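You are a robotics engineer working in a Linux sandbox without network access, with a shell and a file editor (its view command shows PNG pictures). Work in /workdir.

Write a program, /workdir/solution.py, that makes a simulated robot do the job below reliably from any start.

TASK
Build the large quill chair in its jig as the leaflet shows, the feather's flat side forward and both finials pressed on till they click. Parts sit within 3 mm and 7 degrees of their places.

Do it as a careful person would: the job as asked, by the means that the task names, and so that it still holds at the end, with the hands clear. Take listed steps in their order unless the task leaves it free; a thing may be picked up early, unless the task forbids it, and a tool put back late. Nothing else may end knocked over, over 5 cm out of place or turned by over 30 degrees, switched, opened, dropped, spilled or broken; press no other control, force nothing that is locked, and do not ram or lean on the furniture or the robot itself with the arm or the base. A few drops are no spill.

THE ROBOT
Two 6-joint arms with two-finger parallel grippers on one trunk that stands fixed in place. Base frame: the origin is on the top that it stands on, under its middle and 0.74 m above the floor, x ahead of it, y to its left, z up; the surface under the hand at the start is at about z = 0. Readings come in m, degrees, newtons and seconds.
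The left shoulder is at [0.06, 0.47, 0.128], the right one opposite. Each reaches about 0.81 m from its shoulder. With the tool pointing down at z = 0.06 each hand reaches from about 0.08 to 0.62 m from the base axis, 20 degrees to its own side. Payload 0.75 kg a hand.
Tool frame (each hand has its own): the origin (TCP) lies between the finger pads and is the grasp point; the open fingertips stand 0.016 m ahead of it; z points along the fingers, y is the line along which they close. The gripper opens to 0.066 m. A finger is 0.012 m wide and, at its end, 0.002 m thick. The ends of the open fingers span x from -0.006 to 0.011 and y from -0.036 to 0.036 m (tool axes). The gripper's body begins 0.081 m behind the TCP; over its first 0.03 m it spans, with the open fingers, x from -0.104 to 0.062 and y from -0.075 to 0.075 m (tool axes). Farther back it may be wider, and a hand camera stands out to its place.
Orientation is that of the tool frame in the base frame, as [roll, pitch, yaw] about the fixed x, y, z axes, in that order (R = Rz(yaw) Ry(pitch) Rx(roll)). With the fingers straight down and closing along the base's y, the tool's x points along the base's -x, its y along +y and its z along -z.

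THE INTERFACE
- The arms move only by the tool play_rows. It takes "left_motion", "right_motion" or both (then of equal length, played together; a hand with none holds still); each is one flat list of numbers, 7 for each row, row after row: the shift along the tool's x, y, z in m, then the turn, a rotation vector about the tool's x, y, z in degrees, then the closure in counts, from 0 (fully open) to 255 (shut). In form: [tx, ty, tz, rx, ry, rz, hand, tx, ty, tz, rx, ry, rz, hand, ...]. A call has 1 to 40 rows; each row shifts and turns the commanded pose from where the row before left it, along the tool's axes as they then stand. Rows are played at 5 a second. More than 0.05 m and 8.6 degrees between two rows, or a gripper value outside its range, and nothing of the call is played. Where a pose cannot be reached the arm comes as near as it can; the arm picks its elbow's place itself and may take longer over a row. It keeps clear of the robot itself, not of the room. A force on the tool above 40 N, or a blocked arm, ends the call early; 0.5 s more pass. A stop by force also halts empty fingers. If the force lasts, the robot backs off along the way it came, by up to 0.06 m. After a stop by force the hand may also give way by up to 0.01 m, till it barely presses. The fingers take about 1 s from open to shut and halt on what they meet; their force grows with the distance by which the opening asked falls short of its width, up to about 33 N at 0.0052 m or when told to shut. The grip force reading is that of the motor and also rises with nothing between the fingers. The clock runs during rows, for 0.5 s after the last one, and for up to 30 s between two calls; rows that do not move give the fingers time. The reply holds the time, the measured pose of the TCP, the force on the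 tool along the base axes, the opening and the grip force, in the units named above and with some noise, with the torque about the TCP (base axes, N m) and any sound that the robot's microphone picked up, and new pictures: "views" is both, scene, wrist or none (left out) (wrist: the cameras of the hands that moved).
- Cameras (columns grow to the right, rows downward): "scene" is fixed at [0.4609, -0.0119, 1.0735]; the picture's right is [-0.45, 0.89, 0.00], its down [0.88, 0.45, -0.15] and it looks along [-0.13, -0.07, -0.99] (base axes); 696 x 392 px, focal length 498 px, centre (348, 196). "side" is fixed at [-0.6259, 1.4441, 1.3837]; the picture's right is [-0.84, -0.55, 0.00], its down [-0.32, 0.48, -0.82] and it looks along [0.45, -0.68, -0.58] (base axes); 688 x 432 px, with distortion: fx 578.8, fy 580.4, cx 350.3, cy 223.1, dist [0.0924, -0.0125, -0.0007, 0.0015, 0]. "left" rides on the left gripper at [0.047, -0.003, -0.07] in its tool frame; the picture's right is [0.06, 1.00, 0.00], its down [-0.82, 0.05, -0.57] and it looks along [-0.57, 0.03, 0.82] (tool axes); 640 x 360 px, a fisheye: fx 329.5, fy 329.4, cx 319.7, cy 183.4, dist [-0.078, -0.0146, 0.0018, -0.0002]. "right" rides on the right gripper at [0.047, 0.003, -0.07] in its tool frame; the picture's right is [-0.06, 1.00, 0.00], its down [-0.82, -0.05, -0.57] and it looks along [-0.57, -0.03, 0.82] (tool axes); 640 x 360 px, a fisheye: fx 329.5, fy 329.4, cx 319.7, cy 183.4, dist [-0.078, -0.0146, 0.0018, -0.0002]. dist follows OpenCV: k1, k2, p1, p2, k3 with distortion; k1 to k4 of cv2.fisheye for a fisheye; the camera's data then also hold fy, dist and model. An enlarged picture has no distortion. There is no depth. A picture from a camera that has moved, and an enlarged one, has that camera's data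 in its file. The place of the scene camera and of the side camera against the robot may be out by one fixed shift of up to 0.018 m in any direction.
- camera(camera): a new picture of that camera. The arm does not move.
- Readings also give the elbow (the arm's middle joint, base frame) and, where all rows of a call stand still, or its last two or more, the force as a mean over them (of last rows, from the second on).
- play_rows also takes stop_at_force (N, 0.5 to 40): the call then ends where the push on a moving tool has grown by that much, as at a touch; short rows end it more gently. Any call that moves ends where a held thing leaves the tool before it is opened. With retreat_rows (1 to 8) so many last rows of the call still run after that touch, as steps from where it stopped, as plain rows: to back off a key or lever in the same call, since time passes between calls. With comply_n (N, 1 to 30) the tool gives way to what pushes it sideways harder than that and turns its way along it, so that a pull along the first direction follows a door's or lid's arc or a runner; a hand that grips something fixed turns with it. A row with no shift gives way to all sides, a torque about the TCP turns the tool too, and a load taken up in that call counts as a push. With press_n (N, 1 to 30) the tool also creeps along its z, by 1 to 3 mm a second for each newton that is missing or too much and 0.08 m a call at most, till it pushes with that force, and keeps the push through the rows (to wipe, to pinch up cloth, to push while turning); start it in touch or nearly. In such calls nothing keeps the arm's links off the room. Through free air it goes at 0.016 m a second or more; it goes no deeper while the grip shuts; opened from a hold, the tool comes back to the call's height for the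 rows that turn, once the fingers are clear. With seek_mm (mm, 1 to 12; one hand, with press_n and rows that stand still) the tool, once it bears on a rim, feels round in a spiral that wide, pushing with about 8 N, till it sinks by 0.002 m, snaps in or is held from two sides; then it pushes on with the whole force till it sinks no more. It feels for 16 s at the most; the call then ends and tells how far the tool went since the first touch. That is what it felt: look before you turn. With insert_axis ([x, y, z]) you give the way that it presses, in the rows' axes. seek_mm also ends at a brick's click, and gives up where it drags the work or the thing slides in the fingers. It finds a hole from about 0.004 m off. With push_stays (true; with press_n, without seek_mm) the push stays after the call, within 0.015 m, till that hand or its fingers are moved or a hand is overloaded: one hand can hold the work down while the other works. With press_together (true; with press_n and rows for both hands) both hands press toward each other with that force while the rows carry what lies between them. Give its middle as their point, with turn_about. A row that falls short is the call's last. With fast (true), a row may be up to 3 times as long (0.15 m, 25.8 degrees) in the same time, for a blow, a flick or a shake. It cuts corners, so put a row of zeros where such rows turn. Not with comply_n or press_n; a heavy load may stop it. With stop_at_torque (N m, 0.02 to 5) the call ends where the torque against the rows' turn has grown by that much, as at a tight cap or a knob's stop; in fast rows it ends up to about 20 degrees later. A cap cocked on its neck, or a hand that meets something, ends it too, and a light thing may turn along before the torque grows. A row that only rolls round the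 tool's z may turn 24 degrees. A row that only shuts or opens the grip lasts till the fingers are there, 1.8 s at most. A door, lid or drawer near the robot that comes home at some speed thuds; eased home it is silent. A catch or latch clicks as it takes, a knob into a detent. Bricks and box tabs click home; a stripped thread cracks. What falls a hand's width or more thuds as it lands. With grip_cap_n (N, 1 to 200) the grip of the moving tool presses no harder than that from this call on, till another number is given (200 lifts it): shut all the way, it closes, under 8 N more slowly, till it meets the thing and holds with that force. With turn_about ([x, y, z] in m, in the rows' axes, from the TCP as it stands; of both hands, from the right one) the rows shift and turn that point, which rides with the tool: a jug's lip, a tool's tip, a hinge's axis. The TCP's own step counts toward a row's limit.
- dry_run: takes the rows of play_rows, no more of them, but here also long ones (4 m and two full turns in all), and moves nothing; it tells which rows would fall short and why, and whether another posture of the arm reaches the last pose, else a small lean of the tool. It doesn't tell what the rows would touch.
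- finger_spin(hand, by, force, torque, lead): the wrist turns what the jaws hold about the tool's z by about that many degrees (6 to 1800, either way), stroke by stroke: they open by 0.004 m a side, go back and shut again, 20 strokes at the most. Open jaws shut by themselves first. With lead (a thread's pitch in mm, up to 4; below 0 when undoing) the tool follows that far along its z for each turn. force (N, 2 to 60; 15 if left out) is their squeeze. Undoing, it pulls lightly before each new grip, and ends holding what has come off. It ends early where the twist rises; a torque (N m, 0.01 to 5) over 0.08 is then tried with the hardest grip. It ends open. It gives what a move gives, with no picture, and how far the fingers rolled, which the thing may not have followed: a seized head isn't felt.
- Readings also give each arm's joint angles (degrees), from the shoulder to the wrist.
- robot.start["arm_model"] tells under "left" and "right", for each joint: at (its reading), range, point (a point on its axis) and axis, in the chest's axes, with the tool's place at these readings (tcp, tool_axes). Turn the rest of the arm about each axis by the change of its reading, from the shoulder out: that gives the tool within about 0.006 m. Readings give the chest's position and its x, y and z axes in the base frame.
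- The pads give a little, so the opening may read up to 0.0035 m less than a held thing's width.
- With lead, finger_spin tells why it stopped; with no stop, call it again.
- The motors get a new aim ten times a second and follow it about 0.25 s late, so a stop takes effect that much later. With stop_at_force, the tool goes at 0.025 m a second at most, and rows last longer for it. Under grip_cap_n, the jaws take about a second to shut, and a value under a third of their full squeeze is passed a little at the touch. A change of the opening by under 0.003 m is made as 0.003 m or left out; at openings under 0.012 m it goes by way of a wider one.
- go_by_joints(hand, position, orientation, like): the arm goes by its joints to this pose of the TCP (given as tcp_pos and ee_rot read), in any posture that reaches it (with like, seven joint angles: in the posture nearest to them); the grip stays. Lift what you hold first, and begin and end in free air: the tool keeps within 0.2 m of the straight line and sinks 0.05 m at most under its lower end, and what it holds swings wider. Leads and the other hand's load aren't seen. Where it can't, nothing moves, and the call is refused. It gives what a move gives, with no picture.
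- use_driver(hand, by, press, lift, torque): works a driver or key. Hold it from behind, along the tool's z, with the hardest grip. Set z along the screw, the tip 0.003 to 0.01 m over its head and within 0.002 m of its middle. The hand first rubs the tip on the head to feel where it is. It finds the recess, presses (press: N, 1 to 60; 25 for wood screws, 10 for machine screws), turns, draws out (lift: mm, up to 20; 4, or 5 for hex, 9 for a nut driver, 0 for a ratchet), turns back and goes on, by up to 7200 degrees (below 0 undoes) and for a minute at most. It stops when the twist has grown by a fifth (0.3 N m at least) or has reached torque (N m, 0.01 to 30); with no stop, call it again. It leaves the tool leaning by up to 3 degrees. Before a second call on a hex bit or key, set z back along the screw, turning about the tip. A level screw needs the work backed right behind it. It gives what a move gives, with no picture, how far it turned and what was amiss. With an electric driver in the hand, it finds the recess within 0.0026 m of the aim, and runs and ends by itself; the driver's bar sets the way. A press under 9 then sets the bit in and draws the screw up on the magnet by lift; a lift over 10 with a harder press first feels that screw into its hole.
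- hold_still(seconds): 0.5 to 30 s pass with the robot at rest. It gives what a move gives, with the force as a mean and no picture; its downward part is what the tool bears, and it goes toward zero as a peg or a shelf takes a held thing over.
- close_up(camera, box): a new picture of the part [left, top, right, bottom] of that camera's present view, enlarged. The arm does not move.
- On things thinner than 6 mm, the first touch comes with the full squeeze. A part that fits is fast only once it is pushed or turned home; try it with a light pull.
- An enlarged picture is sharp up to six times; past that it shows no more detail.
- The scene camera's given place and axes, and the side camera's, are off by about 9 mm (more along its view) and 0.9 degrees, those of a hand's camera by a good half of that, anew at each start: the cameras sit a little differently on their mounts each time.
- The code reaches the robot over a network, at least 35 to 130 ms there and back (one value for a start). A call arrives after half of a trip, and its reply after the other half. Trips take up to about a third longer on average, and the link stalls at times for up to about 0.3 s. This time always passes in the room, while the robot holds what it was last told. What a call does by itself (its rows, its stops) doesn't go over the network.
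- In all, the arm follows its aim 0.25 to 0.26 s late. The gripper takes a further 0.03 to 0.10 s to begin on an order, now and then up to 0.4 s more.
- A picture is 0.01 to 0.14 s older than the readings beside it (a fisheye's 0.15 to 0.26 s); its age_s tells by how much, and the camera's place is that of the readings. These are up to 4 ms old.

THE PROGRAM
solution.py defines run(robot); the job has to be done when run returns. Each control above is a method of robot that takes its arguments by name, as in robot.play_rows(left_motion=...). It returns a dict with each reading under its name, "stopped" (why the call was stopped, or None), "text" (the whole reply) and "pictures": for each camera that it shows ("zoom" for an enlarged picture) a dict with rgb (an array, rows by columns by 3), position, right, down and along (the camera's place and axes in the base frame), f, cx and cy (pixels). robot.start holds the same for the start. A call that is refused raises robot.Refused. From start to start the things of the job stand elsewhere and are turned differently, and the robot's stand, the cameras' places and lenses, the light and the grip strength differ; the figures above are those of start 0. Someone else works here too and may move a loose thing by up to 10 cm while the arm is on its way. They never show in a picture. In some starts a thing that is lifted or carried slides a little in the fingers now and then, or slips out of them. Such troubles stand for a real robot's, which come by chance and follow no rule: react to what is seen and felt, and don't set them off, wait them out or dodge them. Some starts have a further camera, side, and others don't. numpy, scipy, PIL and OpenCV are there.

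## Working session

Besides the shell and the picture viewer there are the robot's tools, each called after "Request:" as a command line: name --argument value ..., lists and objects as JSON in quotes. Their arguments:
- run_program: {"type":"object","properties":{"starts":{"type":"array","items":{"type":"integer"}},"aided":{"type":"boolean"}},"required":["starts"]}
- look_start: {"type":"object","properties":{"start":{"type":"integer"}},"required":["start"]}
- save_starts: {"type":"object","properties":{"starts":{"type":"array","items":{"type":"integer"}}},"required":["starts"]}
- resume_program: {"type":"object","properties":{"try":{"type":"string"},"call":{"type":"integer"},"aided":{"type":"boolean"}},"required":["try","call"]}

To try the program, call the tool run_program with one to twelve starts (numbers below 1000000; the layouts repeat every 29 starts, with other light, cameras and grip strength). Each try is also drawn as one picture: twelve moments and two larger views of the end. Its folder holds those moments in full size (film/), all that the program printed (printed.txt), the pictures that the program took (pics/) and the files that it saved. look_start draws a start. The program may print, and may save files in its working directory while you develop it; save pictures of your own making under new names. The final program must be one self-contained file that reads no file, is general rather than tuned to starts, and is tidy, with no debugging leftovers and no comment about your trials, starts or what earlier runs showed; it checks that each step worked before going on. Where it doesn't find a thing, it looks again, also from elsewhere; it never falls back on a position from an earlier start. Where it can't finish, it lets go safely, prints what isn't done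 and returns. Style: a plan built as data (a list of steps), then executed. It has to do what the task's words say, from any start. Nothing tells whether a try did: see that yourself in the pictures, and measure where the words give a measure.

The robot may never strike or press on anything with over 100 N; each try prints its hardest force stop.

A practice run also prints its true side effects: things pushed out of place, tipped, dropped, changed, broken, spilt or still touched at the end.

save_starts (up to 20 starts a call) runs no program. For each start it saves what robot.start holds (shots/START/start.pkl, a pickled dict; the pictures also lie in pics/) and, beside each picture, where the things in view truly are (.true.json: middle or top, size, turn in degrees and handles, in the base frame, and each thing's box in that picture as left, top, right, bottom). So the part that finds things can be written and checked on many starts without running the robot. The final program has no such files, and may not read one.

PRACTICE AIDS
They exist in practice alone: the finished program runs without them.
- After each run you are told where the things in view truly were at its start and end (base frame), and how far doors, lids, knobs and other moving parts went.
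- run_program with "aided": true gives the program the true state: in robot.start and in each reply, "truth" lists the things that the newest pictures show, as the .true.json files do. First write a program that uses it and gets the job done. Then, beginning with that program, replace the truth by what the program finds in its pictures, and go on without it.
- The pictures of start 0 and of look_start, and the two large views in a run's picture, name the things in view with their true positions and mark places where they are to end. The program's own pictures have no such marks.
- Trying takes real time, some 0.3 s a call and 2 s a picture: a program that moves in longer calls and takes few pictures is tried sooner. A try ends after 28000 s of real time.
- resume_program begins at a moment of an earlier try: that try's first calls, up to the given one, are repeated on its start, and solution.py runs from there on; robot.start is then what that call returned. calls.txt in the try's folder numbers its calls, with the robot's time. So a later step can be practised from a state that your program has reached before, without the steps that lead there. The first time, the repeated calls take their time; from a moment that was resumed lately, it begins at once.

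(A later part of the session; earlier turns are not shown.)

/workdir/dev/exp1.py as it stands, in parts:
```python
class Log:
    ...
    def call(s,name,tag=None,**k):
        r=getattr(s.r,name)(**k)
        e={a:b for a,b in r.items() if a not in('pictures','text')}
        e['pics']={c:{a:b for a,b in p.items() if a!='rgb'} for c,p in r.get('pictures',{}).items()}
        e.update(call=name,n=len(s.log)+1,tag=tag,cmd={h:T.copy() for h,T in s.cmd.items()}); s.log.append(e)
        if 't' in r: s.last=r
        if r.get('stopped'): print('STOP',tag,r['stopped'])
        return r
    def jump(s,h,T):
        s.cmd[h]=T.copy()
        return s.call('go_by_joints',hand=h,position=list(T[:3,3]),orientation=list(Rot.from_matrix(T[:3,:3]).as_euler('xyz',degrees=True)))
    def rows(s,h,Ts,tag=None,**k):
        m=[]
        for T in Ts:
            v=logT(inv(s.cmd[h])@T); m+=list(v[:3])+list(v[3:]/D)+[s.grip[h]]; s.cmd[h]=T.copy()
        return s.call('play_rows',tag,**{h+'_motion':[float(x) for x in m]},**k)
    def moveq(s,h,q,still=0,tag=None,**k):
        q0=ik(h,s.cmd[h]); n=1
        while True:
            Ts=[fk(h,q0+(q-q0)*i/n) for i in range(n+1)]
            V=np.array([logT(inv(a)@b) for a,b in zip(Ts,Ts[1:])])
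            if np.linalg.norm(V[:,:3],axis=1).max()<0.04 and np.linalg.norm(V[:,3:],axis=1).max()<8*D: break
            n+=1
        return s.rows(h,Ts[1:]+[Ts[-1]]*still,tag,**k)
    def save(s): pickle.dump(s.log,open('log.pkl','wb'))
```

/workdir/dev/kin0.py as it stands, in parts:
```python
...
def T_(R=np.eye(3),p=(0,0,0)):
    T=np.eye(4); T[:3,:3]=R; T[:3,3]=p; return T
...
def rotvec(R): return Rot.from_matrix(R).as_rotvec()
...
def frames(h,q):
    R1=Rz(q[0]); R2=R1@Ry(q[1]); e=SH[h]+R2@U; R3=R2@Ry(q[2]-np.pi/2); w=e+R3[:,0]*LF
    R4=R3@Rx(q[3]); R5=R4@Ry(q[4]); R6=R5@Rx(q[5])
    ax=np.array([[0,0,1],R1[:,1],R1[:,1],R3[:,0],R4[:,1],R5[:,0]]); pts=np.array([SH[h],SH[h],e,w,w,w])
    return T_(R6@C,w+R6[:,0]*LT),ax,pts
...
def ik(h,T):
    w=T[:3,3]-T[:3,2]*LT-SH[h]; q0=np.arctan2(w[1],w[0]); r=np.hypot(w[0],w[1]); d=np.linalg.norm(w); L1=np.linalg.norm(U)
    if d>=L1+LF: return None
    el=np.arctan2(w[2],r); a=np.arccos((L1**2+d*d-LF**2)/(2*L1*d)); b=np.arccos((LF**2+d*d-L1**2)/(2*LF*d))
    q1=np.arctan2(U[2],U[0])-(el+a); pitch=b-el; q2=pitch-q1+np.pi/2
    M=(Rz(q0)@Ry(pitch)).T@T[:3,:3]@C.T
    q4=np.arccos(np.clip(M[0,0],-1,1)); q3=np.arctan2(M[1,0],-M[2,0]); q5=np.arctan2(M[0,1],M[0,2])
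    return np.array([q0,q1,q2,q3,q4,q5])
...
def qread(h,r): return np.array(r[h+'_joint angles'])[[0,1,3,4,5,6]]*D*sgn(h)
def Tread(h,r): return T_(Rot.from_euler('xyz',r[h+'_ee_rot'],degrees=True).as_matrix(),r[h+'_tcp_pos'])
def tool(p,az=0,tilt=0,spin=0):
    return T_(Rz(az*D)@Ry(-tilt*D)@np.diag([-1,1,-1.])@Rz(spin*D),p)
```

Request:
run_program --starts '[0,29,3]'

```text
start 0: the program ran to its end; ended at 310 s after 272 calls; force stops 0; side effects: none; picture: runs/008_start0/film.png
truly, at the start (base frame, m): swan quill leg middle [0.455, 0.22, 0.054], turned -90.0 degrees; swan quill leg middle [0.455, 0.172, 0.054], turned -90.0 degrees; swan quill leg middle [0.455, 0.124, 0.054], turned -90.0 degrees; swan quill leg middle [0.455, 0.076, 0.054], turned -90.0 degrees; quill stretcher frame middle [0.35, 0.085, 0.023], turned -90.0 degrees; maple seat frame middle [0.339, 0.265, 0.022], turned -117.0 degrees; long quill post middle [0.465, -0.236, 0.08], turned -90.0 degrees; long quill post middle [0.465, -0.348, 0.08], turned -90.0 degrees; maple back rail middle [0.38, -0.25, 0.023], turned -90.0 degrees; feather splat middle [0.465, -0.289, 0.055], turned -90.0 degrees; arched crest rail middle [0.33, -0.25, 0.028], turned -90.0 degrees; drop-in seat pad middle [0.46, -0.448, 0.019], turned 165.0 degrees; brass finial middle [0.341, -0.378, 0.017], turned -106.0 degrees; brass finial middle [0.332, -0.466, 0.017], turned 129.0 degrees; weighted chair jig middle [0.325, -0.08, 0.023], turned -90.0 degrees; chair job board middle [0.36, -0.08, 0.014], turned -90.0 degrees
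truly, at the end (base frame, m): swan quill leg middle [0.455, 0.22, 0.054], turned -90.0 degrees; swan quill leg middle [0.455, 0.172, 0.054], turned -90.0 degrees; swan quill leg middle [0.455, 0.124, 0.054], turned -90.0 degrees; swan quill leg middle [0.455, 0.076, 0.054], turned -90.0 degrees; quill stretcher frame middle [0.35, 0.085, 0.023], turned -90.0 degrees; maple seat frame middle [0.339, 0.265, 0.022], turned -117.0 degrees; long quill post middle [0.465, -0.236, 0.08], turned -90.0 degrees; long quill post middle [0.465, -0.348, 0.08], turned -90.0 degrees; maple back rail middle [0.38, -0.25, 0.023], turned -90.0 degrees; feather splat middle [0.465, -0.289, 0.055], turned -90.0 degrees; arched crest rail middle [0.33, -0.25, 0.028], turned -90.0 degrees; drop-in seat pad middle [0.46, -0.448, 0.019], turned 165.0 degrees; brass finial middle [0.341, -0.378, 0.017], turned -106.0 degrees; brass finial middle [0.332, -0.466, 0.017], turned 129.0 degrees; teal t-shirt middle [0.304, 0.445, 0.034], its own corners (two of the hem, then the upper outer ends) [[0.373, 0.445, 0.002], [0.316, 0.445, 0.001], [0.275, 0.539, 0.001], [0.363, 0.363, 0.005]], the middle of its top edge [0.213, 0.45, 0.002], 21% lying open; yellow duster middle [0.384, -0.595, 0.016], its own corners [[0.398, -0.623, 0.001], [0.309, -0.589, 0.001], [0.391, -0.646, 0.021], [0.52, -0.63, 0.001]], 28% lying open

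start 29: the program ran to its end; ended at 306 s after 272 calls; force stops 0; side effects: none; picture: runs/008_start29/film.png
truly, at the start (base frame, m): swan quill leg middle [0.455, 0.22, 0.054], turned -90.0 degrees; swan quill leg middle [0.455, 0.172, 0.054], turned -90.0 degrees; swan quill leg middle [0.455, 0.124, 0.054], turned -90.0 degrees; swan quill leg middle [0.455, 0.076, 0.054], turned -90.0 degrees; quill stretcher frame middle [0.35, 0.085, 0.023], turned -90.0 degrees; maple seat frame middle [0.339, 0.265, 0.022], turned -117.0 degrees; long quill post middle [0.465, -0.236, 0.08], turned -90.0 degrees; long quill post middle [0.465, -0.348, 0.08], turned -90.0 degrees; maple back rail middle [0.38, -0.25, 0.023], turned -90.0 degrees; feather splat middle [0.465, -0.289, 0.055], turned -90.0 degrees; arched crest rail middle [0.33, -0.25, 0.028], turned -90.0 degrees; drop-in seat pad middle [0.46, -0.448, 0.019], turned 165.0 degrees; brass finial middle [0.341, -0.378, 0.017], turned -106.0 degrees; brass finial middle [0.332, -0.466, 0.017], turned 129.0 degrees; weighted chair jig middle [0.325, -0.08, 0.023], turned -90.0 degrees; chair job board middle [0.36, -0.08, 0.014], turned -90.0 degrees
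truly, at the end (base frame, m): swan quill leg middle [0.455, 0.22, 0.054], turned -90.0 degrees; swan quill leg middle [0.455, 0.172, 0.054], turned -90.0 degrees; swan quill leg middle [0.455, 0.124, 0.054], turned -90.0 degrees; swan quill leg middle [0.455, 0.076, 0.054], turned -90.0 degrees; quill stretcher frame middle [0.35, 0.085, 0.023], turned -90.0 degrees; maple seat frame middle [0.339, 0.265, 0.022], turned -117.0 degrees; long quill post middle [0.465, -0.236, 0.08], turned -90.0 degrees; long quill post middle [0.465, -0.348, 0.08], turned -90.0 degrees; maple back rail middle [0.38, -0.25, 0.023], turned -90.0 degrees; feather splat middle [0.465, -0.289, 0.055], turned -90.0 degrees; arched crest rail middle [0.33, -0.25, 0.028], turned -90.0 degrees; drop-in seat pad middle [0.46, -0.448, 0.019], turned 165.0 degrees; brass finial middle [0.341, -0.378, 0.017], turned -106.0 degrees; brass finial middle [0.332, -0.466, 0.017], turned 129.0 degrees; teal t-shirt middle [0.304, 0.445, 0.034], its own corners (two of the hem, then the upper outer ends) [[0.373, 0.445, 0.002], [0.316, 0.445, 0.001], [0.275, 0.539, 0.001], [0.363, 0.363, 0.005]], the middle of its top edge [0.213, 0.45, 0.002], 21% lying open; yellow duster middle [0.384, -0.595, 0.016], its own corners [[0.398, -0.623, 0.001], [0.309, -0.589, 0.001], [0.391, -0.646, 0.021], [0.52, -0.63, 0.001]], 28% lying open

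start 3: the program ran to its end; ended at 314 s after 272 calls; force stops 0; side effects: none; picture: runs/008_start3/film.png
truly, at the start (base frame, m): swan quill leg middle [0.455, 0.22, 0.054], turned -90.0 degrees; swan quill leg middle [0.455, 0.172, 0.054], turned -90.0 degrees; swan quill leg middle [0.455, 0.124, 0.054], turned -90.0 degrees; swan quill leg middle [0.455, 0.076, 0.054], turned -90.0 degrees; quill stretcher frame middle [0.35, 0.085, 0.023], turned -90.0 degrees; maple seat frame middle [0.316, 0.206, 0.023], turned -61.0 degrees; long quill post middle [0.465, -0.236, 0.08], turned -90.0 degrees; long quill post middle [0.465, -0.348, 0.08], turned -90.0 degrees; maple back rail middle [0.38, -0.25, 0.023], turned -90.0 degrees; feather splat middle [0.465, -0.289, 0.055], turned -90.0 degrees; arched crest rail middle [0.33, -0.25, 0.028], turned -90.0 degrees; drop-in seat pad middle [0.277, -0.376, 0.019], turned 71.0 degrees; brass finial middle [0.351, -0.356, 0.017], turned -145.0 degrees; brass finial middle [0.372, -0.509, 0.007], turned 25.0 degrees; weighted chair jig middle [0.325, -0.08, 0.023], turned -90.0 degrees; chair job board middle [0.36, -0.08, 0.014], turned -90.0 degrees
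truly, at the end (base frame, m): swan quill leg middle [0.455, 0.22, 0.054], turned -90.0 degrees; swan quill leg middle [0.455, 0.172, 0.054], turned -90.0 degrees; swan quill leg middle [0.455, 0.124, 0.054], turned -90.0 degrees; swan quill leg middle [0.455, 0.076, 0.054], turned -90.0 degrees; quill stretcher frame middle [0.35, 0.085, 0.023], turned -90.0 degrees; maple seat frame middle [0.316, 0.206, 0.023], turned -61.0 degrees; long quill post middle [0.465, -0.236, 0.08], turned -90.0 degrees; long quill post middle [0.465, -0.348, 0.08], turned -90.0 degrees; maple back rail middle [0.38, -0.25, 0.023], turned -90.0 degrees; feather splat middle [0.465, -0.289, 0.055], turned -90.0 degrees; arched crest rail middle [0.33, -0.25, 0.028], turned -90.0 degrees; drop-in seat pad middle [0.277, -0.376, 0.019], turned 71.0 degrees; brass finial middle [0.351, -0.356, 0.017], turned -145.0 degrees; brass finial middle [0.372, -0.509, 0.007], turned 25.0 degrees; teal t-shirt middle [0.304, 0.445, 0.034], its own corners (two of the hem, then the upper outer ends) [[0.373, 0.445, 0.002], [0.316, 0.445, 0.001], [0.275, 0.539, 0.001], [0.363, 0.363, 0.005]], the middle of its top edge [0.213, 0.45, 0.002], 21% lying open; yellow duster middle [0.384, -0.595, 0.016], its own corners [[0.398, -0.623, 0.001], [0.309, -0.589, 0.001], [0.391, -0.646, 0.021], [0.52, -0.63, 0.001]], 28% lying open
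```

```bash
cd /workdir/dev; cat > an1.py <<'E'
from kin0 import *
import sys
from scipy.optimize import least_squares
def qfine(h,r):
    q=qread(h,r); T=Tread(h,r); el=np.array(r[h+'_elbow'])
    for _ in range(2):
        F,ax,pts=frames(h,q)
        J=np.vstack([np.cross(ax,F[:3,3]-pts).T/0.00005,ax.T/(0.03*D),np.eye(6)/(0.03*D),np.c_[np.cross(ax[:2],pts[2]-pts[:2]).T,np.zeros((3,4))]/0.00005])
        e=np.r_[(T[:3,3]-F[:3,3])/0.00005,rotvec(T[:3,:3]@F[:3,:3].T)/(0.03*D),(qread(h,r)-q)/(0.03*D),(el-pts[2])/0.00005]
        q=q+np.linalg.lstsq(J,e,rcond=None)[0]
    return q
if __name__=='__main__':
  np.set_printoptions(precision=2,suppress=True,linewidth=200)
  L=pickle.load(open('../runs/008_start0/log.pkl','rb'))
  h='right'; pq=None;pc=None
  for e in L[:48]:
    if e['call']!='play_rows': continue
    q=qfine(h,e); c=ik(h,e['cmd'][h])
    if pq is not None: print(e['tag'],'c-q',(c-q)/D,'dq',(q-pq)/D, 'dc',(c-pc)/D if e['tag']=='jit' else (q/D).round())
    pq=q;pc=c
E
python3 an1.py
```

```text
pose c-q [ 0.08 -0.08 -1.45 -0.06  0.63  0.53] dq [ 32.11  18.14 -30.99  -2.93   5.73  83.62] dc [47.  9. 79. -3. 85. 20.]
pose c-q [ 0.28 -1.29  0.26 -0.46 -0.48  0.55] dq [  9.24 -18.57  33.31  -9.7  -26.12  13.58] dc [ 56.  -9. 113. -12.  59.  34.]
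jit c-q [-0.02 -0.5   0.11 -0.   -0.39 -0.08] dq [ 0.13 -0.01  0.75 -2.09 -1.23  0.52] dc [-0.17  0.78  0.6  -1.63 -1.13 -0.1 ]
jit c-q [-0.09 -1.15 -0.36 -0.05  0.09 -0.06] dq [-0.01  0.   -0.    2.94 -0.   -0.15] dc [-0.09 -0.65 -0.47  2.9   0.47 -0.12]
jit c-q [ 0.21 -0.83 -0.2  -0.16 -0.13 -0.03] dq [ 1.18 -0.06  0.11 -1.47 -0.11  0.3 ] dc [ 1.48  0.26  0.27 -1.58 -0.32  0.33]
jit c-q [ 0.05 -1.1  -0.92 -0.11 -0.01  0.01] dq [-1.   -0.86 -0.09  0.22  0.31 -0.2 ] dc [-1.16 -1.12 -0.81  0.27  0.42 -0.16]
jit c-q [ 0.07 -0.34 -0.81 -0.12  0.2   0.24] dq [-0.02 -0.   -0.01  0.41  0.89  0.02] dc [-0.01  0.76  0.11  0.4   1.1   0.25]
jit c-q [-0.24 -0.07 -0.78  0.08 -0.24 -0.12] dq [-0.25  0.15 -0.02 -0.02 -0.74  0.72] dc [-0.55  0.42  0.    0.17 -1.18  0.36]
jit c-q [ 0.3  -1.09 -0.62 -0.4   0.29  0.08] dq [-0.05 -0.17 -0.05 -0.01  0.28 -1.34] dc [ 0.48 -1.19  0.11 -0.5   0.81 -1.14]
jit c-q [-0.   -0.22 -0.69 -0.27  0.08  0.19] dq [-0.35  0.   -0.02 -0.03  0.5  -0.5 ] dc [-0.65  0.87 -0.09  0.11  0.29 -0.4 ]
jit c-q [ 0.06 -0.29 -0.55 -0.2  -0.08  0.24] dq [ 0.76  0.68 -0.04 -0.69  0.16  1.09] dc [ 0.82  0.62  0.1  -0.63 -0.    1.14]
jit c-q [ 0.12 -1.23 -0.6  -0.06 -0.69  0.14] dq [ 0.33  0.01 -0.67  0.28 -0.12  0.41] dc [ 0.38 -0.94 -0.71  0.42 -0.72  0.31]
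jit c-q [-0.28 -1.05 -0.44  0.4  -0.23 -0.62] dq [-0.02 -0.95  0.02  0.13  0.22 -0.09] dc [-0.42 -0.77  0.17  0.6   0.68 -0.85]
jit c-q [-0.19 -0.08 -0.03  0.09 -0.43 -0.1 ] dq [-0.21  0.28  0.59  0.3  -0.06 -0.19] dc [-0.12  1.25  1.   -0.   -0.25  0.33]
jit c-q [-0.24 -0.19 -0.87 -0.05 -0.23 -0.12] dq [-0.1   0.48 -0.79 -0.47 -0.33 -0.77] dc [-0.15  0.37 -1.63 -0.61 -0.13 -0.8 ]
jit c-q [ 0.08 -1.16 -0.14 -0.14  0.03  0.36] dq [ 0.03 -0.06  1.13  0.1   0.12  1.1 ] dc [ 0.35 -1.02  1.87  0.01  0.38  1.59]
jit c-q [-0.03 -1.05 -0.93  0.21 -0.   -0.46] dq [ 0.15 -0.25 -0.64  0.78 -0.44 -0.32] dc [ 0.03 -0.13 -1.43  1.13 -0.47 -1.14]
jit c-q [-0.13 -0.61 -0.08 -0.1   0.02 -0.27] dq [-0.05 -0.03  0.57 -0.72  0.06 -0.21] dc [-0.14  0.41  1.42 -1.03  0.08 -0.02]
jit c-q [-0.02 -1.13 -0.21  0.26 -0.24 -0.16] dq [ 0.09  0.02  0.02  0.54 -0.66 -1.16] dc [ 0.2  -0.51 -0.11  0.89 -0.92 -1.05]
jit c-q [ 0.01 -0.06 -0.76 -0.09 -0.26  0.14] dq [ 0.06  1.08 -0.45 -1.32  1.29  0.68] dc [ 0.09  2.15 -1.   -1.66  1.27  0.98]
jit c-q [-0.22 -1.12 -0.05 -0.01 -0.38  0.23] dq [-0.44 -0.68  0.22  0.43 -0.07  0.31] dc [-0.67 -1.74  0.92  0.51 -0.19  0.4 ]
jit c-q [-0.25 -0.98 -0.92  0.05 -0.27 -0.32] dq [-0.18 -0.12 -0.03  0.19 -0.95  0.  ] dc [-0.2   0.02 -0.89  0.25 -0.84 -0.55]
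jit c-q [-0.04 -0.82 -0.37  0.13  0.16 -0.35] dq [ 1.18 -0.   -0.01  0.22 -0.01  0.56] dc [1.38 0.16 0.54 0.3  0.42 0.52]
jit c-q [ 0.06 -0.62 -0.8   0.01  0.19 -0.15] dq [-0.72 -0.   -0.23  0.32 -0.13 -0.7 ] dc [-0.62  0.2  -0.66  0.19 -0.1  -0.5 ]
jit c-q [-0.3  -0.99 -0.06  0.04 -0.11 -0.43] dq [-0.44 -0.04  0.93 -1.24  0.75 -0.37] dc [-0.8  -0.4   1.67 -1.21  0.45 -0.65]
jit c-q [ 0.14 -0.2  -0.86 -0.11 -0.22  0.28] dq [ 0.1  -0.01 -0.31  0.48  0.15  1.  ] dc [ 0.54  0.77 -1.12  0.33  0.04  1.7 ]
pose c-q [-0.03 -1.08 -0.05 -0.24 -0.3   0.3 ] dq [-14.32  -5.45  11.42  12.53 -20.78 -85.09] dc [ 42. -15. 125.  -1.  38. -50.]
pose c-q [ 0.22  0.03 -1.3  -0.34  0.5   0.25] dq [  0.1   37.38 -55.04  -7.61  61.91  12.75] dc [ 42.  22.  70.  -8. 100. -38.]
away c-q [ 0.   -0.13  0.19  0.17  0.17  0.04] dq [4.21 4.16 2.5  3.49 4.33 4.21] dc [ 46.  26.  72.  -5. 105. -33.]
back c-q [-0.13 -1.59 -1.05 -0.01  0.03 -0.1 ] dq [-3.86 -2.54 -2.76 -3.82 -3.87 -3.86] dc [ 42.  24.  70.  -9. 101. -37.]
away c-q [-0.06 -1.7  -0.9  -0.19 -0.46 -0.35] dq [-4.08 -3.9  -4.15 -3.82 -3.51 -3.75] dc [ 38.  20.  65. -12.  97. -41.]
back c-q [-0.06 -0.18  0.04  0.06  0.    0.04] dq [4.01 2.49 3.06 3.75 3.54 3.61] dc [ 42.  22.  69.  -9. 101. -37.]
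pose c-q [-0.53 -0.67  0.04  0.57 -0.3  -0.54] dq [-36.33 -45.96  53.91  18.9  -29.54  -7.15] dc [  6. -24. 122.  10.  71. -45.]
pose c-q [ 0.02 -0.18 -0.96 -0.11  0.37  0.12] dq [ 26.32  40.32 -46.78 -15.68  29.89   7.79] dc [ 32.  17.  76.  -5. 101. -37.]
```

```bash
cd /workdir/dev; cat > an2.py <<'E'
from an1 import *
np.set_printoptions(precision=3,suppress=True,linewidth=200)
def grav(h,q):
    T,ax,pts=frames(h,q)
    ms=[(0.8,pts[1]+0.7*(pts[2]-pts[1]),2),(0.75,pts[2]+0.55*(pts[3]-pts[2]),3),(0.85,pts[3]+0.09*T[:3,2]-0.005*T[:3,0],6)]
    tau=np.zeros(6)
    for m,p,n in ms: tau[:n]+=np.einsum('ij,ij->i',ax[:n],np.cross(p-pts[:n],[0,0,-9.81*m]))
    return tau
if __name__=='__main__':
 for run in ('008_start0','008_start29','008_start3'):
  L=pickle.load(open(f'../runs/{run}/log.pkl','rb'))
  for h in ('right','left'):
    pq=None; R=[]
    for e in L:
        if e['call']!='play_rows': continue
        q=qfine(h,e); c=ik(h,e['cmd'][h])
        if pq is not None and np.abs(c-pc).max()>1e-6: R.append((e['tag'],(c-q)/D,(q-pq)/D,grav(h,q)))
        pq=q;pc=c
    E=np.array([r[1] for r in R]);DQ=np.array([r[2] for r in R]);G=np.array([r[3] for r in R]); jit=np.array([r[0]=='jit' for r in R])
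    print(run,h)
    for j in range(6):
        if j in(1,2):
            out=''
            for s in(1,-1):
                k=(DQ[:,j]*s>0.15)&(np.abs(DQ[:,j])<5)
                A=np.c_[np.ones(k.sum()),G[k,j]]; x=np.linalg.lstsq(A,E[k,j],rcond=None)[0]; out+=f' dir{s} {x} mean {E[k,j].mean():.2f} tau {G[k,j].mean():.2f}+-{G[k,j].std():.2f} rms {np.std(A@x-E[k,j]):.3f}'
            print(' ',j,out)
        else:
            k=jit&(np.abs(DQ[:,j])>0.1)
            A=np.c_[np.ones(k.sum()),np.sign(DQ[k,j]),DQ[k,j]]; x=np.linalg.lstsq(A,E[k,j],rcond=None)[0]; print(' ',j,x,f'rms {np.std(A@x-E[k,j]):.3f}')
E
python3 an2.py; python3 - <<'E'
from an1 import *
np.set_printoptions(precision=2,suppress=True,linewidth=200)
L=pickle.load(open('../runs/008_start0/log.pkl','rb'))
h='right'; pq=None;pc=None
for e in L[:25]:
    if e['call']!='play_rows': continue
    print(e['t'],e[h+'_joint angles'],(ik(h,e['cmd'][h])/D),(ik(h,Tread(h,e))/D))
    if e['n']>14: break
E
```

```text
008_start0 right
  0 [-0.014  0.181 -0.123] rms 0.161
  1  dir1 [-0.229  0.041] mean -0.05 tau 4.23+-1.51 rms 0.223 dir-1 [-0.286 -0.188] mean -1.04 tau 4.03+-1.29 rms 0.121
  2  dir1 [ 0.134 -0.045] mean -0.04 tau 3.78+-0.13 rms 0.156 dir-1 [-3.524  0.694] mean -0.86 tau 3.84+-0.10 rms 0.165
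  3 [ 0.034  0.107 -0.028] rms 0.154
  4 [-0.114  0.065  0.077] rms 0.168
  5 [-0.006  0.08   0.038] rms 0.206
008_start0 left
  0 [-0.003  0.218 -0.145] rms 0.071
  1  dir1 [ 0.156 -0.059] mean -0.26 tau 6.99+-1.29 rms 0.223 dir-1 [-0.091 -0.226] mean -1.48 tau 6.16+-1.71 rms 0.184
  2  dir1 [ 7.689 -2.052] mean -0.33 tau 3.91+-0.10 rms 0.372 dir-1 [ 4.241 -1.317] mean -0.95 tau 3.94+-0.06 rms 0.256
  3 [-0.032  0.073  0.086] rms 0.191
  4 [-0.057  0.15   0.014] rms 0.225
  5 [-0.067  0.147 -0.022] rms 0.169
008_start29 right
  0 [0.022 0.122 0.018] rms 0.152
  1  dir1 [-0.099 -0.001] mean -0.10 tau 3.91+-1.27 rms 0.227 dir-1 [-0.551 -0.117] mean -1.01 tau 3.87+-1.23 rms 0.181
  2  dir1 [-2.284  0.592] mean -0.05 tau 3.78+-0.13 rms 0.182 dir-1 [-3.51   0.681] mean -0.90 tau 3.83+-0.11 rms 0.282
  3 [0.002 0.101 0.023] rms 0.174
  4 [-0.164  0.061  0.076] rms 0.231
  5 [0.053 0.09  0.021] rms 0.211
008_start29 left
  0 [-0.01   0.192 -0.126] rms 0.087
  1  dir1 [ 0.428 -0.099] mean -0.26 tau 6.89+-1.35 rms 0.211 dir-1 [-0.788 -0.12 ] mean -1.53 tau 6.18+-1.73 rms 0.201
  2  dir1 [ 2.966 -0.854] mean -0.38 tau 3.91+-0.10 rms 0.325 dir-1 [-4.483  0.921] mean -0.85 tau 3.94+-0.06 rms 0.333
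  3 [0.009 0.047 0.088] rms 0.170
  4 [-0.066  0.168 -0.071] rms 0.230
  5 [-0.061  0.099  0.065] rms 0.186
008_start3 right
  0 [ 0.008  0.169 -0.082] rms 0.129
  1  dir1 [ 0.239 -0.095] mean -0.13 tau 3.89+-1.24 rms 0.180 dir-1 [-0.181 -0.215] mean -1.03 tau 3.94+-1.24 rms 0.077
  2  dir1 [ 2.72 -0.75] mean -0.12 tau 3.78+-0.13 rms 0.149 dir-1 [-1.701  0.232] mean -0.81 tau 3.83+-0.10 rms 0.148
  3 [ 0.021 -0.022  0.203] rms 0.195
  4 [-0.135  0.114  0.123] rms 0.188
  5 [0.059 0.077 0.029] rms 0.203
008_start3 left
  0 [-0.025  0.186 -0.124] rms 0.066
  1  dir1 [ 0.105 -0.047] mean -0.22 tau 6.90+-1.35 rms 0.202 dir-1 [-0.353 -0.203] mean -1.61 tau 6.20+-1.76 rms 0.120
  2  dir1 [ 3.39 -0.94] mean -0.29 tau 3.91+-0.10 rms 0.204 dir-1 [-1.621  0.207] mean -0.81 tau 3.94+-0.06 rms 0.208
  3 [0.021 0.109 0.009] rms 0.181
  4 [-0.057  0.136  0.021] rms 0.206
  5 [-0.091  0.087 -0.003] rms 0.156
6.8 [14.7, -9.0, 0.0, 110.3, 0.2, 79.6, -63.2] [ 14.5   -9.29 109.36   0.43  79.51 -63.62] [ 14.68  -9.   110.27   0.28  79.49 -63.17]
9.7 [46.8, 9.3, 0.0, 79.1, -2.7, 85.4, 20.4] [46.88  9.13 77.76 -2.74 85.94 20.97] [46.78  9.23 79.22 -2.65 85.28 20.47]
11.7 [56.1, -9.3, 0.0, 112.5, -12.4, 59.2, 34.0] [ 56.32 -10.65 112.79 -12.84  58.71  34.57] [ 56.04  -9.35 112.52 -12.38  59.19  34.06]
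12.8 [56.2, -9.4, 0.0, 113.3, -14.5, 58.0, 34.5] [ 56.15  -9.87 113.39 -14.47  57.58  34.47] [ 56.19  -9.38 113.3  -14.51  57.92  34.65]
13.8 [56.2, -9.4, 0.0, 113.3, -11.5, 58.0, 34.4] [ 56.06 -10.52 112.92 -11.57  58.04  34.35] [ 56.17  -9.37 113.29 -11.57  57.93  34.45]
14.8 [57.3, -9.4, 0.0, 113.3, -13.0, 57.9, 34.7] [ 57.54 -10.26 113.18 -13.15  57.72  34.68] [ 57.35  -9.38 113.36 -13.03  57.87  34.75]
15.8 [56.3, -10.3, 0.0, 113.3, -12.8, 58.2, 34.5] [ 56.38 -11.38 112.38 -12.89  58.14  34.52] [ 56.33 -10.3  113.32 -12.77  58.12  34.51]
16.8 [56.3, -10.3, 0.0, 113.3, -12.4, 59.1, 34.5] [ 56.37 -10.62 112.48 -12.49  59.25  34.77] [ 56.3  -10.31 113.33 -12.37  58.99  34.55]
17.8 [56.1, -10.1, 0.0, 113.3, -12.4, 58.3, 35.2] [ 55.82 -10.21 112.48 -12.32  58.07  35.12] [ 56.07 -10.16 113.3  -12.41  58.27  35.31]
```

```bash
cd /workdir/dev; cat > exp1b.py <<'E'
def run(robot):
    L=Log(robot); rng=np.random.default_rng(1); y0=-0.08
    L.jump('left',tool([0.25,0.42,0.22],-10,0)); L.jump('right',tool([0.25,-0.45,0.22],10,0))
    h='left'
    q=ik(h,tool([0.33,-0.08,0.15],-60,35)); L.moveq(h,q,5,'go')
    for i in range(5): L.call('hold_still','hold',seconds=1)
    for i in range(5): L.rows(h,[L.cmd[h]]*2,'zero')
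    for i in range(10): L.rows(h,[L.cmd[h]@T_(p=[1e-5,0,0])]*1,'tiny')
    for i in range(10): L.rows(h,[L.cmd[h]@T_(p=[1e-5,0,0])]*6,'tiny+5')
    for i in range(10): L.rows(h,[T_(p=[0,0,-1e-3])@L.cmd[h]]*6,'down1+5')
    for i in range(10): L.rows(h,[T_(p=[0,0,-1e-3])@L.cmd[h]]*1,'down1')
    for i in range(10): L.rows(h,[T_(p=[0,0,-1e-3])@L.cmd[h]]*1,'down1stop',stop_at_force=30)
    for i in range(5): L.call('hold_still','hold',seconds=1)
    q=ik(h,L.cmd[h])
    for i in range(10): L.moveq(h,q+np.array([0.1*(i+1),0,0,0,0,0])*D,5,'waist')
    L.save()
E
cat kin0.py exp1.py exp1b.py > ../solution.py; cat > an3.py <<'E'
from an1 import *
import glob
np.set_printoptions(precision=2,suppress=True,linewidth=200,sign=' ')
L=pickle.load(open(sorted(glob.glob('../runs/*/log.pkl'))[-1],'rb'))
h='left'
for e in L[2:]:
    q=qfine(h,e); c=ik(h,e['cmd'][h])
    print(f"{e['tag']:9s}",e['t'],(c-q)/D,(np.array(e[h+'_tcp_pos'])-e['cmd'][h][:3,3])*1000,e[h+'_wrist_force'])
E
```

```text
(no output)
```

Request:
run_program --starts '[0]'

```text
start 0: the program ran to its end; ended at 109 s after 78 calls; force stops 0; side effects: none; picture: runs/009_start0/film.png
truly, at the start (base frame, m): swan quill leg middle [0.455, 0.22, 0.054], turned -90.0 degrees; swan quill leg middle [0.455, 0.172, 0.054], turned -90.0 degrees; swan quill leg middle [0.455, 0.124, 0.054], turned -90.0 degrees; swan quill leg middle [0.455, 0.076, 0.054], turned -90.0 degrees; quill stretcher frame middle [0.35, 0.085, 0.023], turned -90.0 degrees; maple seat frame middle [0.339, 0.265, 0.022], turned -117.0 degrees; long quill post middle [0.465, -0.236, 0.08], turned -90.0 degrees; long quill post middle [0.465, -0.348, 0.08], turned -90.0 degrees; maple back rail middle [0.38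, -0.25, 0.023], turned -90.0 degrees; feather splat middle [0.465, -0.289, 0.055], turned -90.0 degrees; arched crest rail middle [0.33, -0.25, 0.028], turned -90.0 degrees; drop-in seat pad middle [0.46, -0.448, 0.019], turned 165.0 degrees; brass finial middle [0.341, -0.378, 0.017], turned -106.0 degrees; brass finial middle [0.332, -0.466, 0.017], turned 129.0 degrees; weighted chair jig middle [0.325, -0.08, 0.023], turned -90.0 degrees; chair job board middle [0.36, -0.08, 0.014], turned -90.0 degrees
truly, at the end (base frame, m): swan quill leg middle [0.455, 0.22, 0.054], turned -90.0 degrees; swan quill leg middle [0.455, 0.172, 0.054], turned -90.0 degrees; swan quill leg middle [0.455, 0.124, 0.054], turned -90.0 degrees; swan quill leg middle [0.455, 0.076, 0.054], turned -90.0 degrees; quill stretcher frame middle [0.35, 0.085, 0.023], turned -90.0 degrees; maple seat frame middle [0.339, 0.265, 0.022], turned -117.0 degrees; long quill post middle [0.465, -0.236, 0.08], turned -90.0 degrees; long quill post middle [0.465, -0.348, 0.08], turned -90.0 degrees; maple back rail middle [0.38, -0.25, 0.023], turned -90.0 degrees; feather splat middle [0.465, -0.289, 0.055], turned -90.0 degrees; arched crest rail middle [0.33, -0.25, 0.028], turned -90.0 degrees; drop-in seat pad middle [0.46, -0.448, 0.019], turned 165.0 degrees; brass finial middle [0.341, -0.378, 0.017], turned -106.0 degrees; brass finial middle [0.332, -0.466, 0.017], turned 129.0 degrees; weighted chair jig middle [0.325, -0.08, 0.023], turned -90.0 degrees; chair job board middle [0.36, -0.08, 0.014], turned -90.0 degrees
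```

```bash
cd /workdir/dev; python3 an3.py
```

```text
go        8.8 [ 0.04 -0.17 -1.34  0.03 -0.05 -0.16] [ -2.6   4.3 -11.5] [-6.7, 11.9, -0.1]
hold      10.5 [ 0.04 -0.19 -1.27  0.03 -0.06 -0.12] [ -2.4   4.1 -11.3] [-6.3, 11.6, -1.5]
hold      12.1 [ 0.03 -0.21 -1.25  0.02 -0.01 -0.12] [ -2.2   3.9 -11.2] [-5.8, 10.4, -1.1]
hold      13.7 [ 0.03 -0.21 -1.24  0.01  0.03 -0.12] [ -2.1   3.8 -11.1] [-4.4, 9.1, 0.4]
hold      15.3 [-0.   -0.32 -1.07  0.07 -0.06 -0.15] [ -2.    3.7 -11.1] [-3.8, 9.0, -0.5]
hold      16.9 [-0.01 -0.33 -1.04  0.08 -0.06 -0.16] [ -1.9   3.6 -11.1] [-4.8, 7.2, 0.5]
zero      17.9 [-0.01 -0.34 -1.03  0.08 -0.06 -0.15] [ -1.9   3.5 -11.1] [-3.4, 7.4, -0.3]
zero      18.9 [-0.01 -0.35 -1.03  0.07 -0.05 -0.16] [ -1.8   3.5 -11.1] [-3.3, 6.0, 0.3]
zero      19.9 [-0.02 -0.35 -1.02  0.07 -0.03 -0.16] [ -1.7   3.4 -11.1] [-3.9, 8.2, 0.2]
zero      21.0 [-0.02 -0.35 -1.02  0.1  -0.03 -0.17] [ -1.7   3.4 -11.1] [-2.5, 6.0, 0.3]
zero      22.0 [-0.02 -0.37 -0.99  0.1  -0.03 -0.17] [ -1.6   3.3 -11.1] [-3.7, 5.2, 0.5]
tiny      22.8 [-0.02 -0.37 -1.    0.1  -0.03 -0.17] [ -1.6    3.29 -11.19] [-3.6, 5.5, -1.1]
tiny      23.6 [-0.03 -0.37 -1.    0.09  0.01 -0.17] [ -1.49   3.29 -11.19] [-3.4, 4.9, -0.1]
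tiny      24.4 [-0.03 -0.38 -1.    0.09  0.   -0.17] [ -1.49   3.28 -11.18] [-2.9, 4.6, 0.6]
tiny      25.2 [-0.03 -0.43 -0.91  0.1  -0.04 -0.17] [ -1.48   3.17 -11.18] [-3.5, 5.0, 0.8]
tiny      26.1 [-0.04 -0.45 -0.92  0.09 -0.02 -0.17] [ -1.38   3.16 -11.37] [-2.6, 4.7, 0.7]
tiny      26.9 [-0.04 -0.45 -0.91  0.09 -0.03 -0.13] [ -1.38   3.16 -11.37] [-2.4, 4.7, 1.0]
tiny      27.7 [-0.05 -0.45 -0.91  0.14 -0.03 -0.15] [ -1.37   3.15 -11.36] [-2.5, 4.5, -1.4]
tiny      28.5 [-0.05 -0.46 -0.91  0.14 -0.01 -0.16] [ -1.27   3.04 -11.45] [-2.6, 4.6, -0.3]
tiny      29.3 [-0.05 -0.47 -0.9   0.14 -0.01 -0.16] [ -1.26   3.04 -11.45] [-2.6, 3.6, 0.3]
tiny      30.2 [-0.05 -0.47 -0.9   0.14 -0.01 -0.16] [ -1.26   3.03 -11.44] [-2.5, 3.3, -0.1]
tiny+5    32.0 [-0.06 -0.47 -0.9   0.14  0.   -0.16] [ -1.15   3.02 -11.54] [-0.9, 3.4, 0.1]
tiny+5    33.8 [-0.06 -0.49 -0.89  0.14 -0.02 -0.16] [ -1.15   3.01 -11.63] [-1.4, 3.4, 0.1]
tiny+5    35.6 [-0.06 -0.5  -0.87  0.14 -0.02 -0.16] [ -1.05   2.91 -11.73] [-1.0, 3.6, 0.5]
tiny+5    37.5 [-0.06 -0.51 -0.88  0.14 -0.01 -0.16] [ -1.04   2.9  -11.82] [-1.9, 3.2, 1.2]
tiny+5    39.3 [-0.06 -0.52 -0.85  0.14 -0.01 -0.16] [ -1.04   2.79 -11.71] [-1.6, 2.6, 0.7]
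tiny+5    41.1 [-0.06 -0.52 -0.86  0.14 -0.01 -0.16] [ -1.03   2.79 -11.81] [0.2, 1.8, 0.8]
tiny+5    42.9 [-0.06 -0.52 -0.86  0.14 -0.01 -0.16] [ -1.03   2.78 -11.8 ] [-0.4, 2.2, -0.3]
tiny+5    44.8 [-0.07 -0.53 -0.86  0.14  0.   -0.16] [ -0.93   2.77 -11.9 ] [-0.7, 2.4, 0.6]
tiny+5    46.6 [-0.07 -0.54 -0.86  0.14  0.01 -0.16] [ -0.92   2.77 -11.99] [-1.6, 2.0, 0.1]
tiny+5    48.4 [-0.07 -0.54 -0.87  0.14  0.01 -0.16] [ -0.92   2.76 -12.09] [-0.6, 1.1, -0.8]
down1+5   50.2 [-0.06 -0.52 -0.74  0.15 -0.13 -0.18] [ -0.92   2.66 -11.19] [1.1, -1.8, 1.5]
down1+5   52.0 [-0.07 -0.48 -0.71  0.15 -0.   -0.19] [ -0.72   2.26 -10.39] [0.4, -1.5, 2.8]
down1+5   53.8 [-0.04 -0.54 -0.46  0.08 -0.29 -0.16] [-0.72  2.36 -9.69] [0.4, -3.1, 3.1]
down1+5   55.6 [-0.03 -0.52 -0.44  0.09 -0.16 -0.17] [-0.62  1.96 -8.99] [1.9, -3.3, 3.1]
down1+5   57.5 [-0.04 -0.5  -0.63  0.1  -0.02 -0.18] [-0.72  2.16 -9.89] [2.0, -5.1, 3.1]
down1+5   59.3 [-0.04 -0.46 -0.55  0.11 -0.15 -0.2 ] [-0.72  2.26 -9.19] [-0.9, 0.4, 1.0]
down1+5   61.1 [-0.02 -0.43 -0.46  0.07 -0.2  -0.19] [-0.72  2.06 -8.39] [0.5, -1.7, 2.7]
down1+5   62.9 [-0.04 -0.47 -0.27  0.09 -0.27 -0.21] [-0.52  1.76 -7.49] [1.3, -2.8, 4.1]
down1+5   64.7 [-0.03 -0.44 -0.46  0.1  -0.19 -0.22] [-0.82  2.16 -8.29] [2.1, -4.5, 3.4]
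down1+5   66.5 [-0.08 -0.42 -0.37  0.22 -0.31 -0.33] [-0.82  2.26 -7.69] [1.0, 0.6, 3.4]
down1     67.3 [-0.07 -0.4  -0.25  0.23 -0.42 -0.34] [-0.82  2.06 -6.79] [0.1, -1.3, 3.8]
down1     68.2 [-0.08 -0.35 -0.17  0.21 -0.35 -0.26] [-0.52  1.76 -5.59] [2.0, -1.7, 4.0]
down1     69.0 [-0.07 -0.38 -0.13  0.23 -0.34 -0.27] [-0.42  1.26 -5.69] [-0.3, 0.5, 4.0]
down1     69.8 [-0.07 -0.34 -0.4   0.18 -0.17 -0.26] [-0.62  1.86 -6.89] [2.6, -3.3, 4.4]
down1     70.6 [-0.05 -0.37 -0.21  0.14 -0.38 -0.24] [-0.62  1.86 -6.19] [1.2, -2.3, 5.3]
down1     71.5 [-0.05 -0.33 -0.1   0.12 -0.44 -0.2 ] [-0.52  1.66 -5.19] [0.7, -0.3, 4.4]
down1     72.3 [-0.04 -0.29 -0.32  0.14 -0.3  -0.21] [-0.82  1.96 -5.99] [1.8, -3.4, 5.0]
down1     73.1 [-0.04 -0.25 -0.23  0.15 -0.37 -0.22] [-0.82  1.86 -5.09] [-0.3, -0.6, 3.7]
down1     73.9 [-0.04 -0.29 -0.15  0.19 -0.36 -0.24] [-0.82  1.46 -4.89] [0.7, -2.0, 4.6]
down1     74.7 [-0.05 -0.25 -0.44  0.19 -0.18 -0.29] [-0.92  2.16 -6.19] [1.3, -2.7, 5.7]
down1stop 75.5 [-0.05 -0.2  -0.39  0.2  -0.3  -0.31] [-1.02  2.26 -5.49] [1.2, -1.6, 4.5]
down1stop 76.3 [-0.05 -0.18 -0.3   0.21 -0.41 -0.32] [-0.92  2.16 -4.89] [-0.5, 1.0, 3.4]
down1stop 77.2 [-0.06 -0.15 -0.26  0.22 -0.37 -0.34] [-0.72  1.86 -4.29] [0.6, -1.4, 5.1]
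down1stop 78.0 [-0.08 -0.11 -0.46  0.22 -0.21 -0.35] [-0.72  2.26 -5.09] [1.5, -2.3, 4.6]
down1stop 78.8 [-0.07 -0.07 -0.4   0.23 -0.34 -0.36] [-0.82  2.36 -4.39] [0.0, -1.0, 4.9]
down1stop 79.6 [-0.03 -0.15 -0.39  0.16 -0.35 -0.33] [-0.92  2.36 -5.09] [1.3, -3.5, 4.5]
down1stop 80.4 [-0.01 -0.11 -0.73  0.13 -0.09 -0.31] [-1.42  2.86 -6.59] [1.6, -3.1, 3.9]
down1stop 81.2 [-0.02 -0.07 -0.66  0.14 -0.2  -0.33] [-1.42  2.96 -5.89] [0.1, -0.2, 3.3]
down1stop 82.1 [-0.02 -0.03 -0.58  0.15 -0.2  -0.34] [-1.22  2.56 -4.89] [1.5, -1.6, 4.0]
down1stop 82.9 [-0.06 -0.12 -0.39  0.22 -0.25 -0.35] [-0.92  2.16 -4.49] [1.5, -1.6, 4.4]
hold      84.5 [-0.07 -0.14 -0.47  0.22 -0.2  -0.35] [-0.92  2.36 -5.29] [0.3, -0.1, 4.1]
hold      86.1 [-0.07 -0.15 -0.53  0.23 -0.18 -0.35] [-1.02  2.46 -5.79] [0.1, -0.9, 4.5]
hold      87.7 [-0.04 -0.15 -0.61  0.24 -0.13 -0.34] [-1.42  2.56 -6.29] [-0.6, 0.3, 3.2]
hold      89.3 [-0.03 -0.23 -0.56  0.22 -0.2  -0.33] [-1.52  2.66 -6.79] [-0.8, -0.2, 3.9]
hold      90.9 [-0.06 -0.25 -0.62  0.19 -0.12 -0.33] [-1.12  2.76 -7.29] [0.5, 0.0, 3.2]
waist     92.7 [ 0.04 -0.26 -0.67  0.19 -0.09 -0.33] [-2.08  2.39 -7.79] [-0.2, -1.5, 2.7]
waist     94.6 [ 0.15 -0.35 -0.58 -0.01 -0.18  0.03] [-2.74  2.11 -8.09] [-4.6, 10.0, 0.9]
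waist     96.4 [ 0.17 -0.36 -0.6  -0.05 -0.17  0.06] [-2.79  2.14 -8.29] [-3.7, 8.6, 0.5]
waist     98.2 [ 0.14 -0.39 -0.58 -0.02 -0.18 -0.01] [-2.65  2.16 -8.49] [-0.8, 0.3, 2.5]
waist     100.0 [ 0.23 -0.4  -0.61 -0.01 -0.15 -0.11] [-3.51  1.78 -8.79] [-4.6, 7.0, 0.5]
waist     101.9 [ 0.02 -0.4  -0.6   0.26 -0.15 -0.45] [-2.16  2.3  -8.89] [-3.9, 7.4, 1.0]
waist     103.7 [ 0.14 -0.45 -0.53 -0.02 -0.34 -0.06] [-2.72  2.32 -9.19] [-5.4, 11.0, -0.8]
waist     105.6 [ 0.18 -0.46 -0.57 -0.05 -0.33 -0.03] [-2.97  2.34 -9.49] [-2.9, 6.6, 1.4]
waist     107.4 [ 0.27 -0.48 -0.53 -0.05 -0.39 -0.03] [-3.82  1.85 -9.69] [-3.1, 5.2, 0.5]
waist     109.2 [ 0.18 -0.48 -0.51  0.07 -0.36 -0.25] [-3.37  1.86 -9.49] [-4.1, 7.7, -0.7]
```

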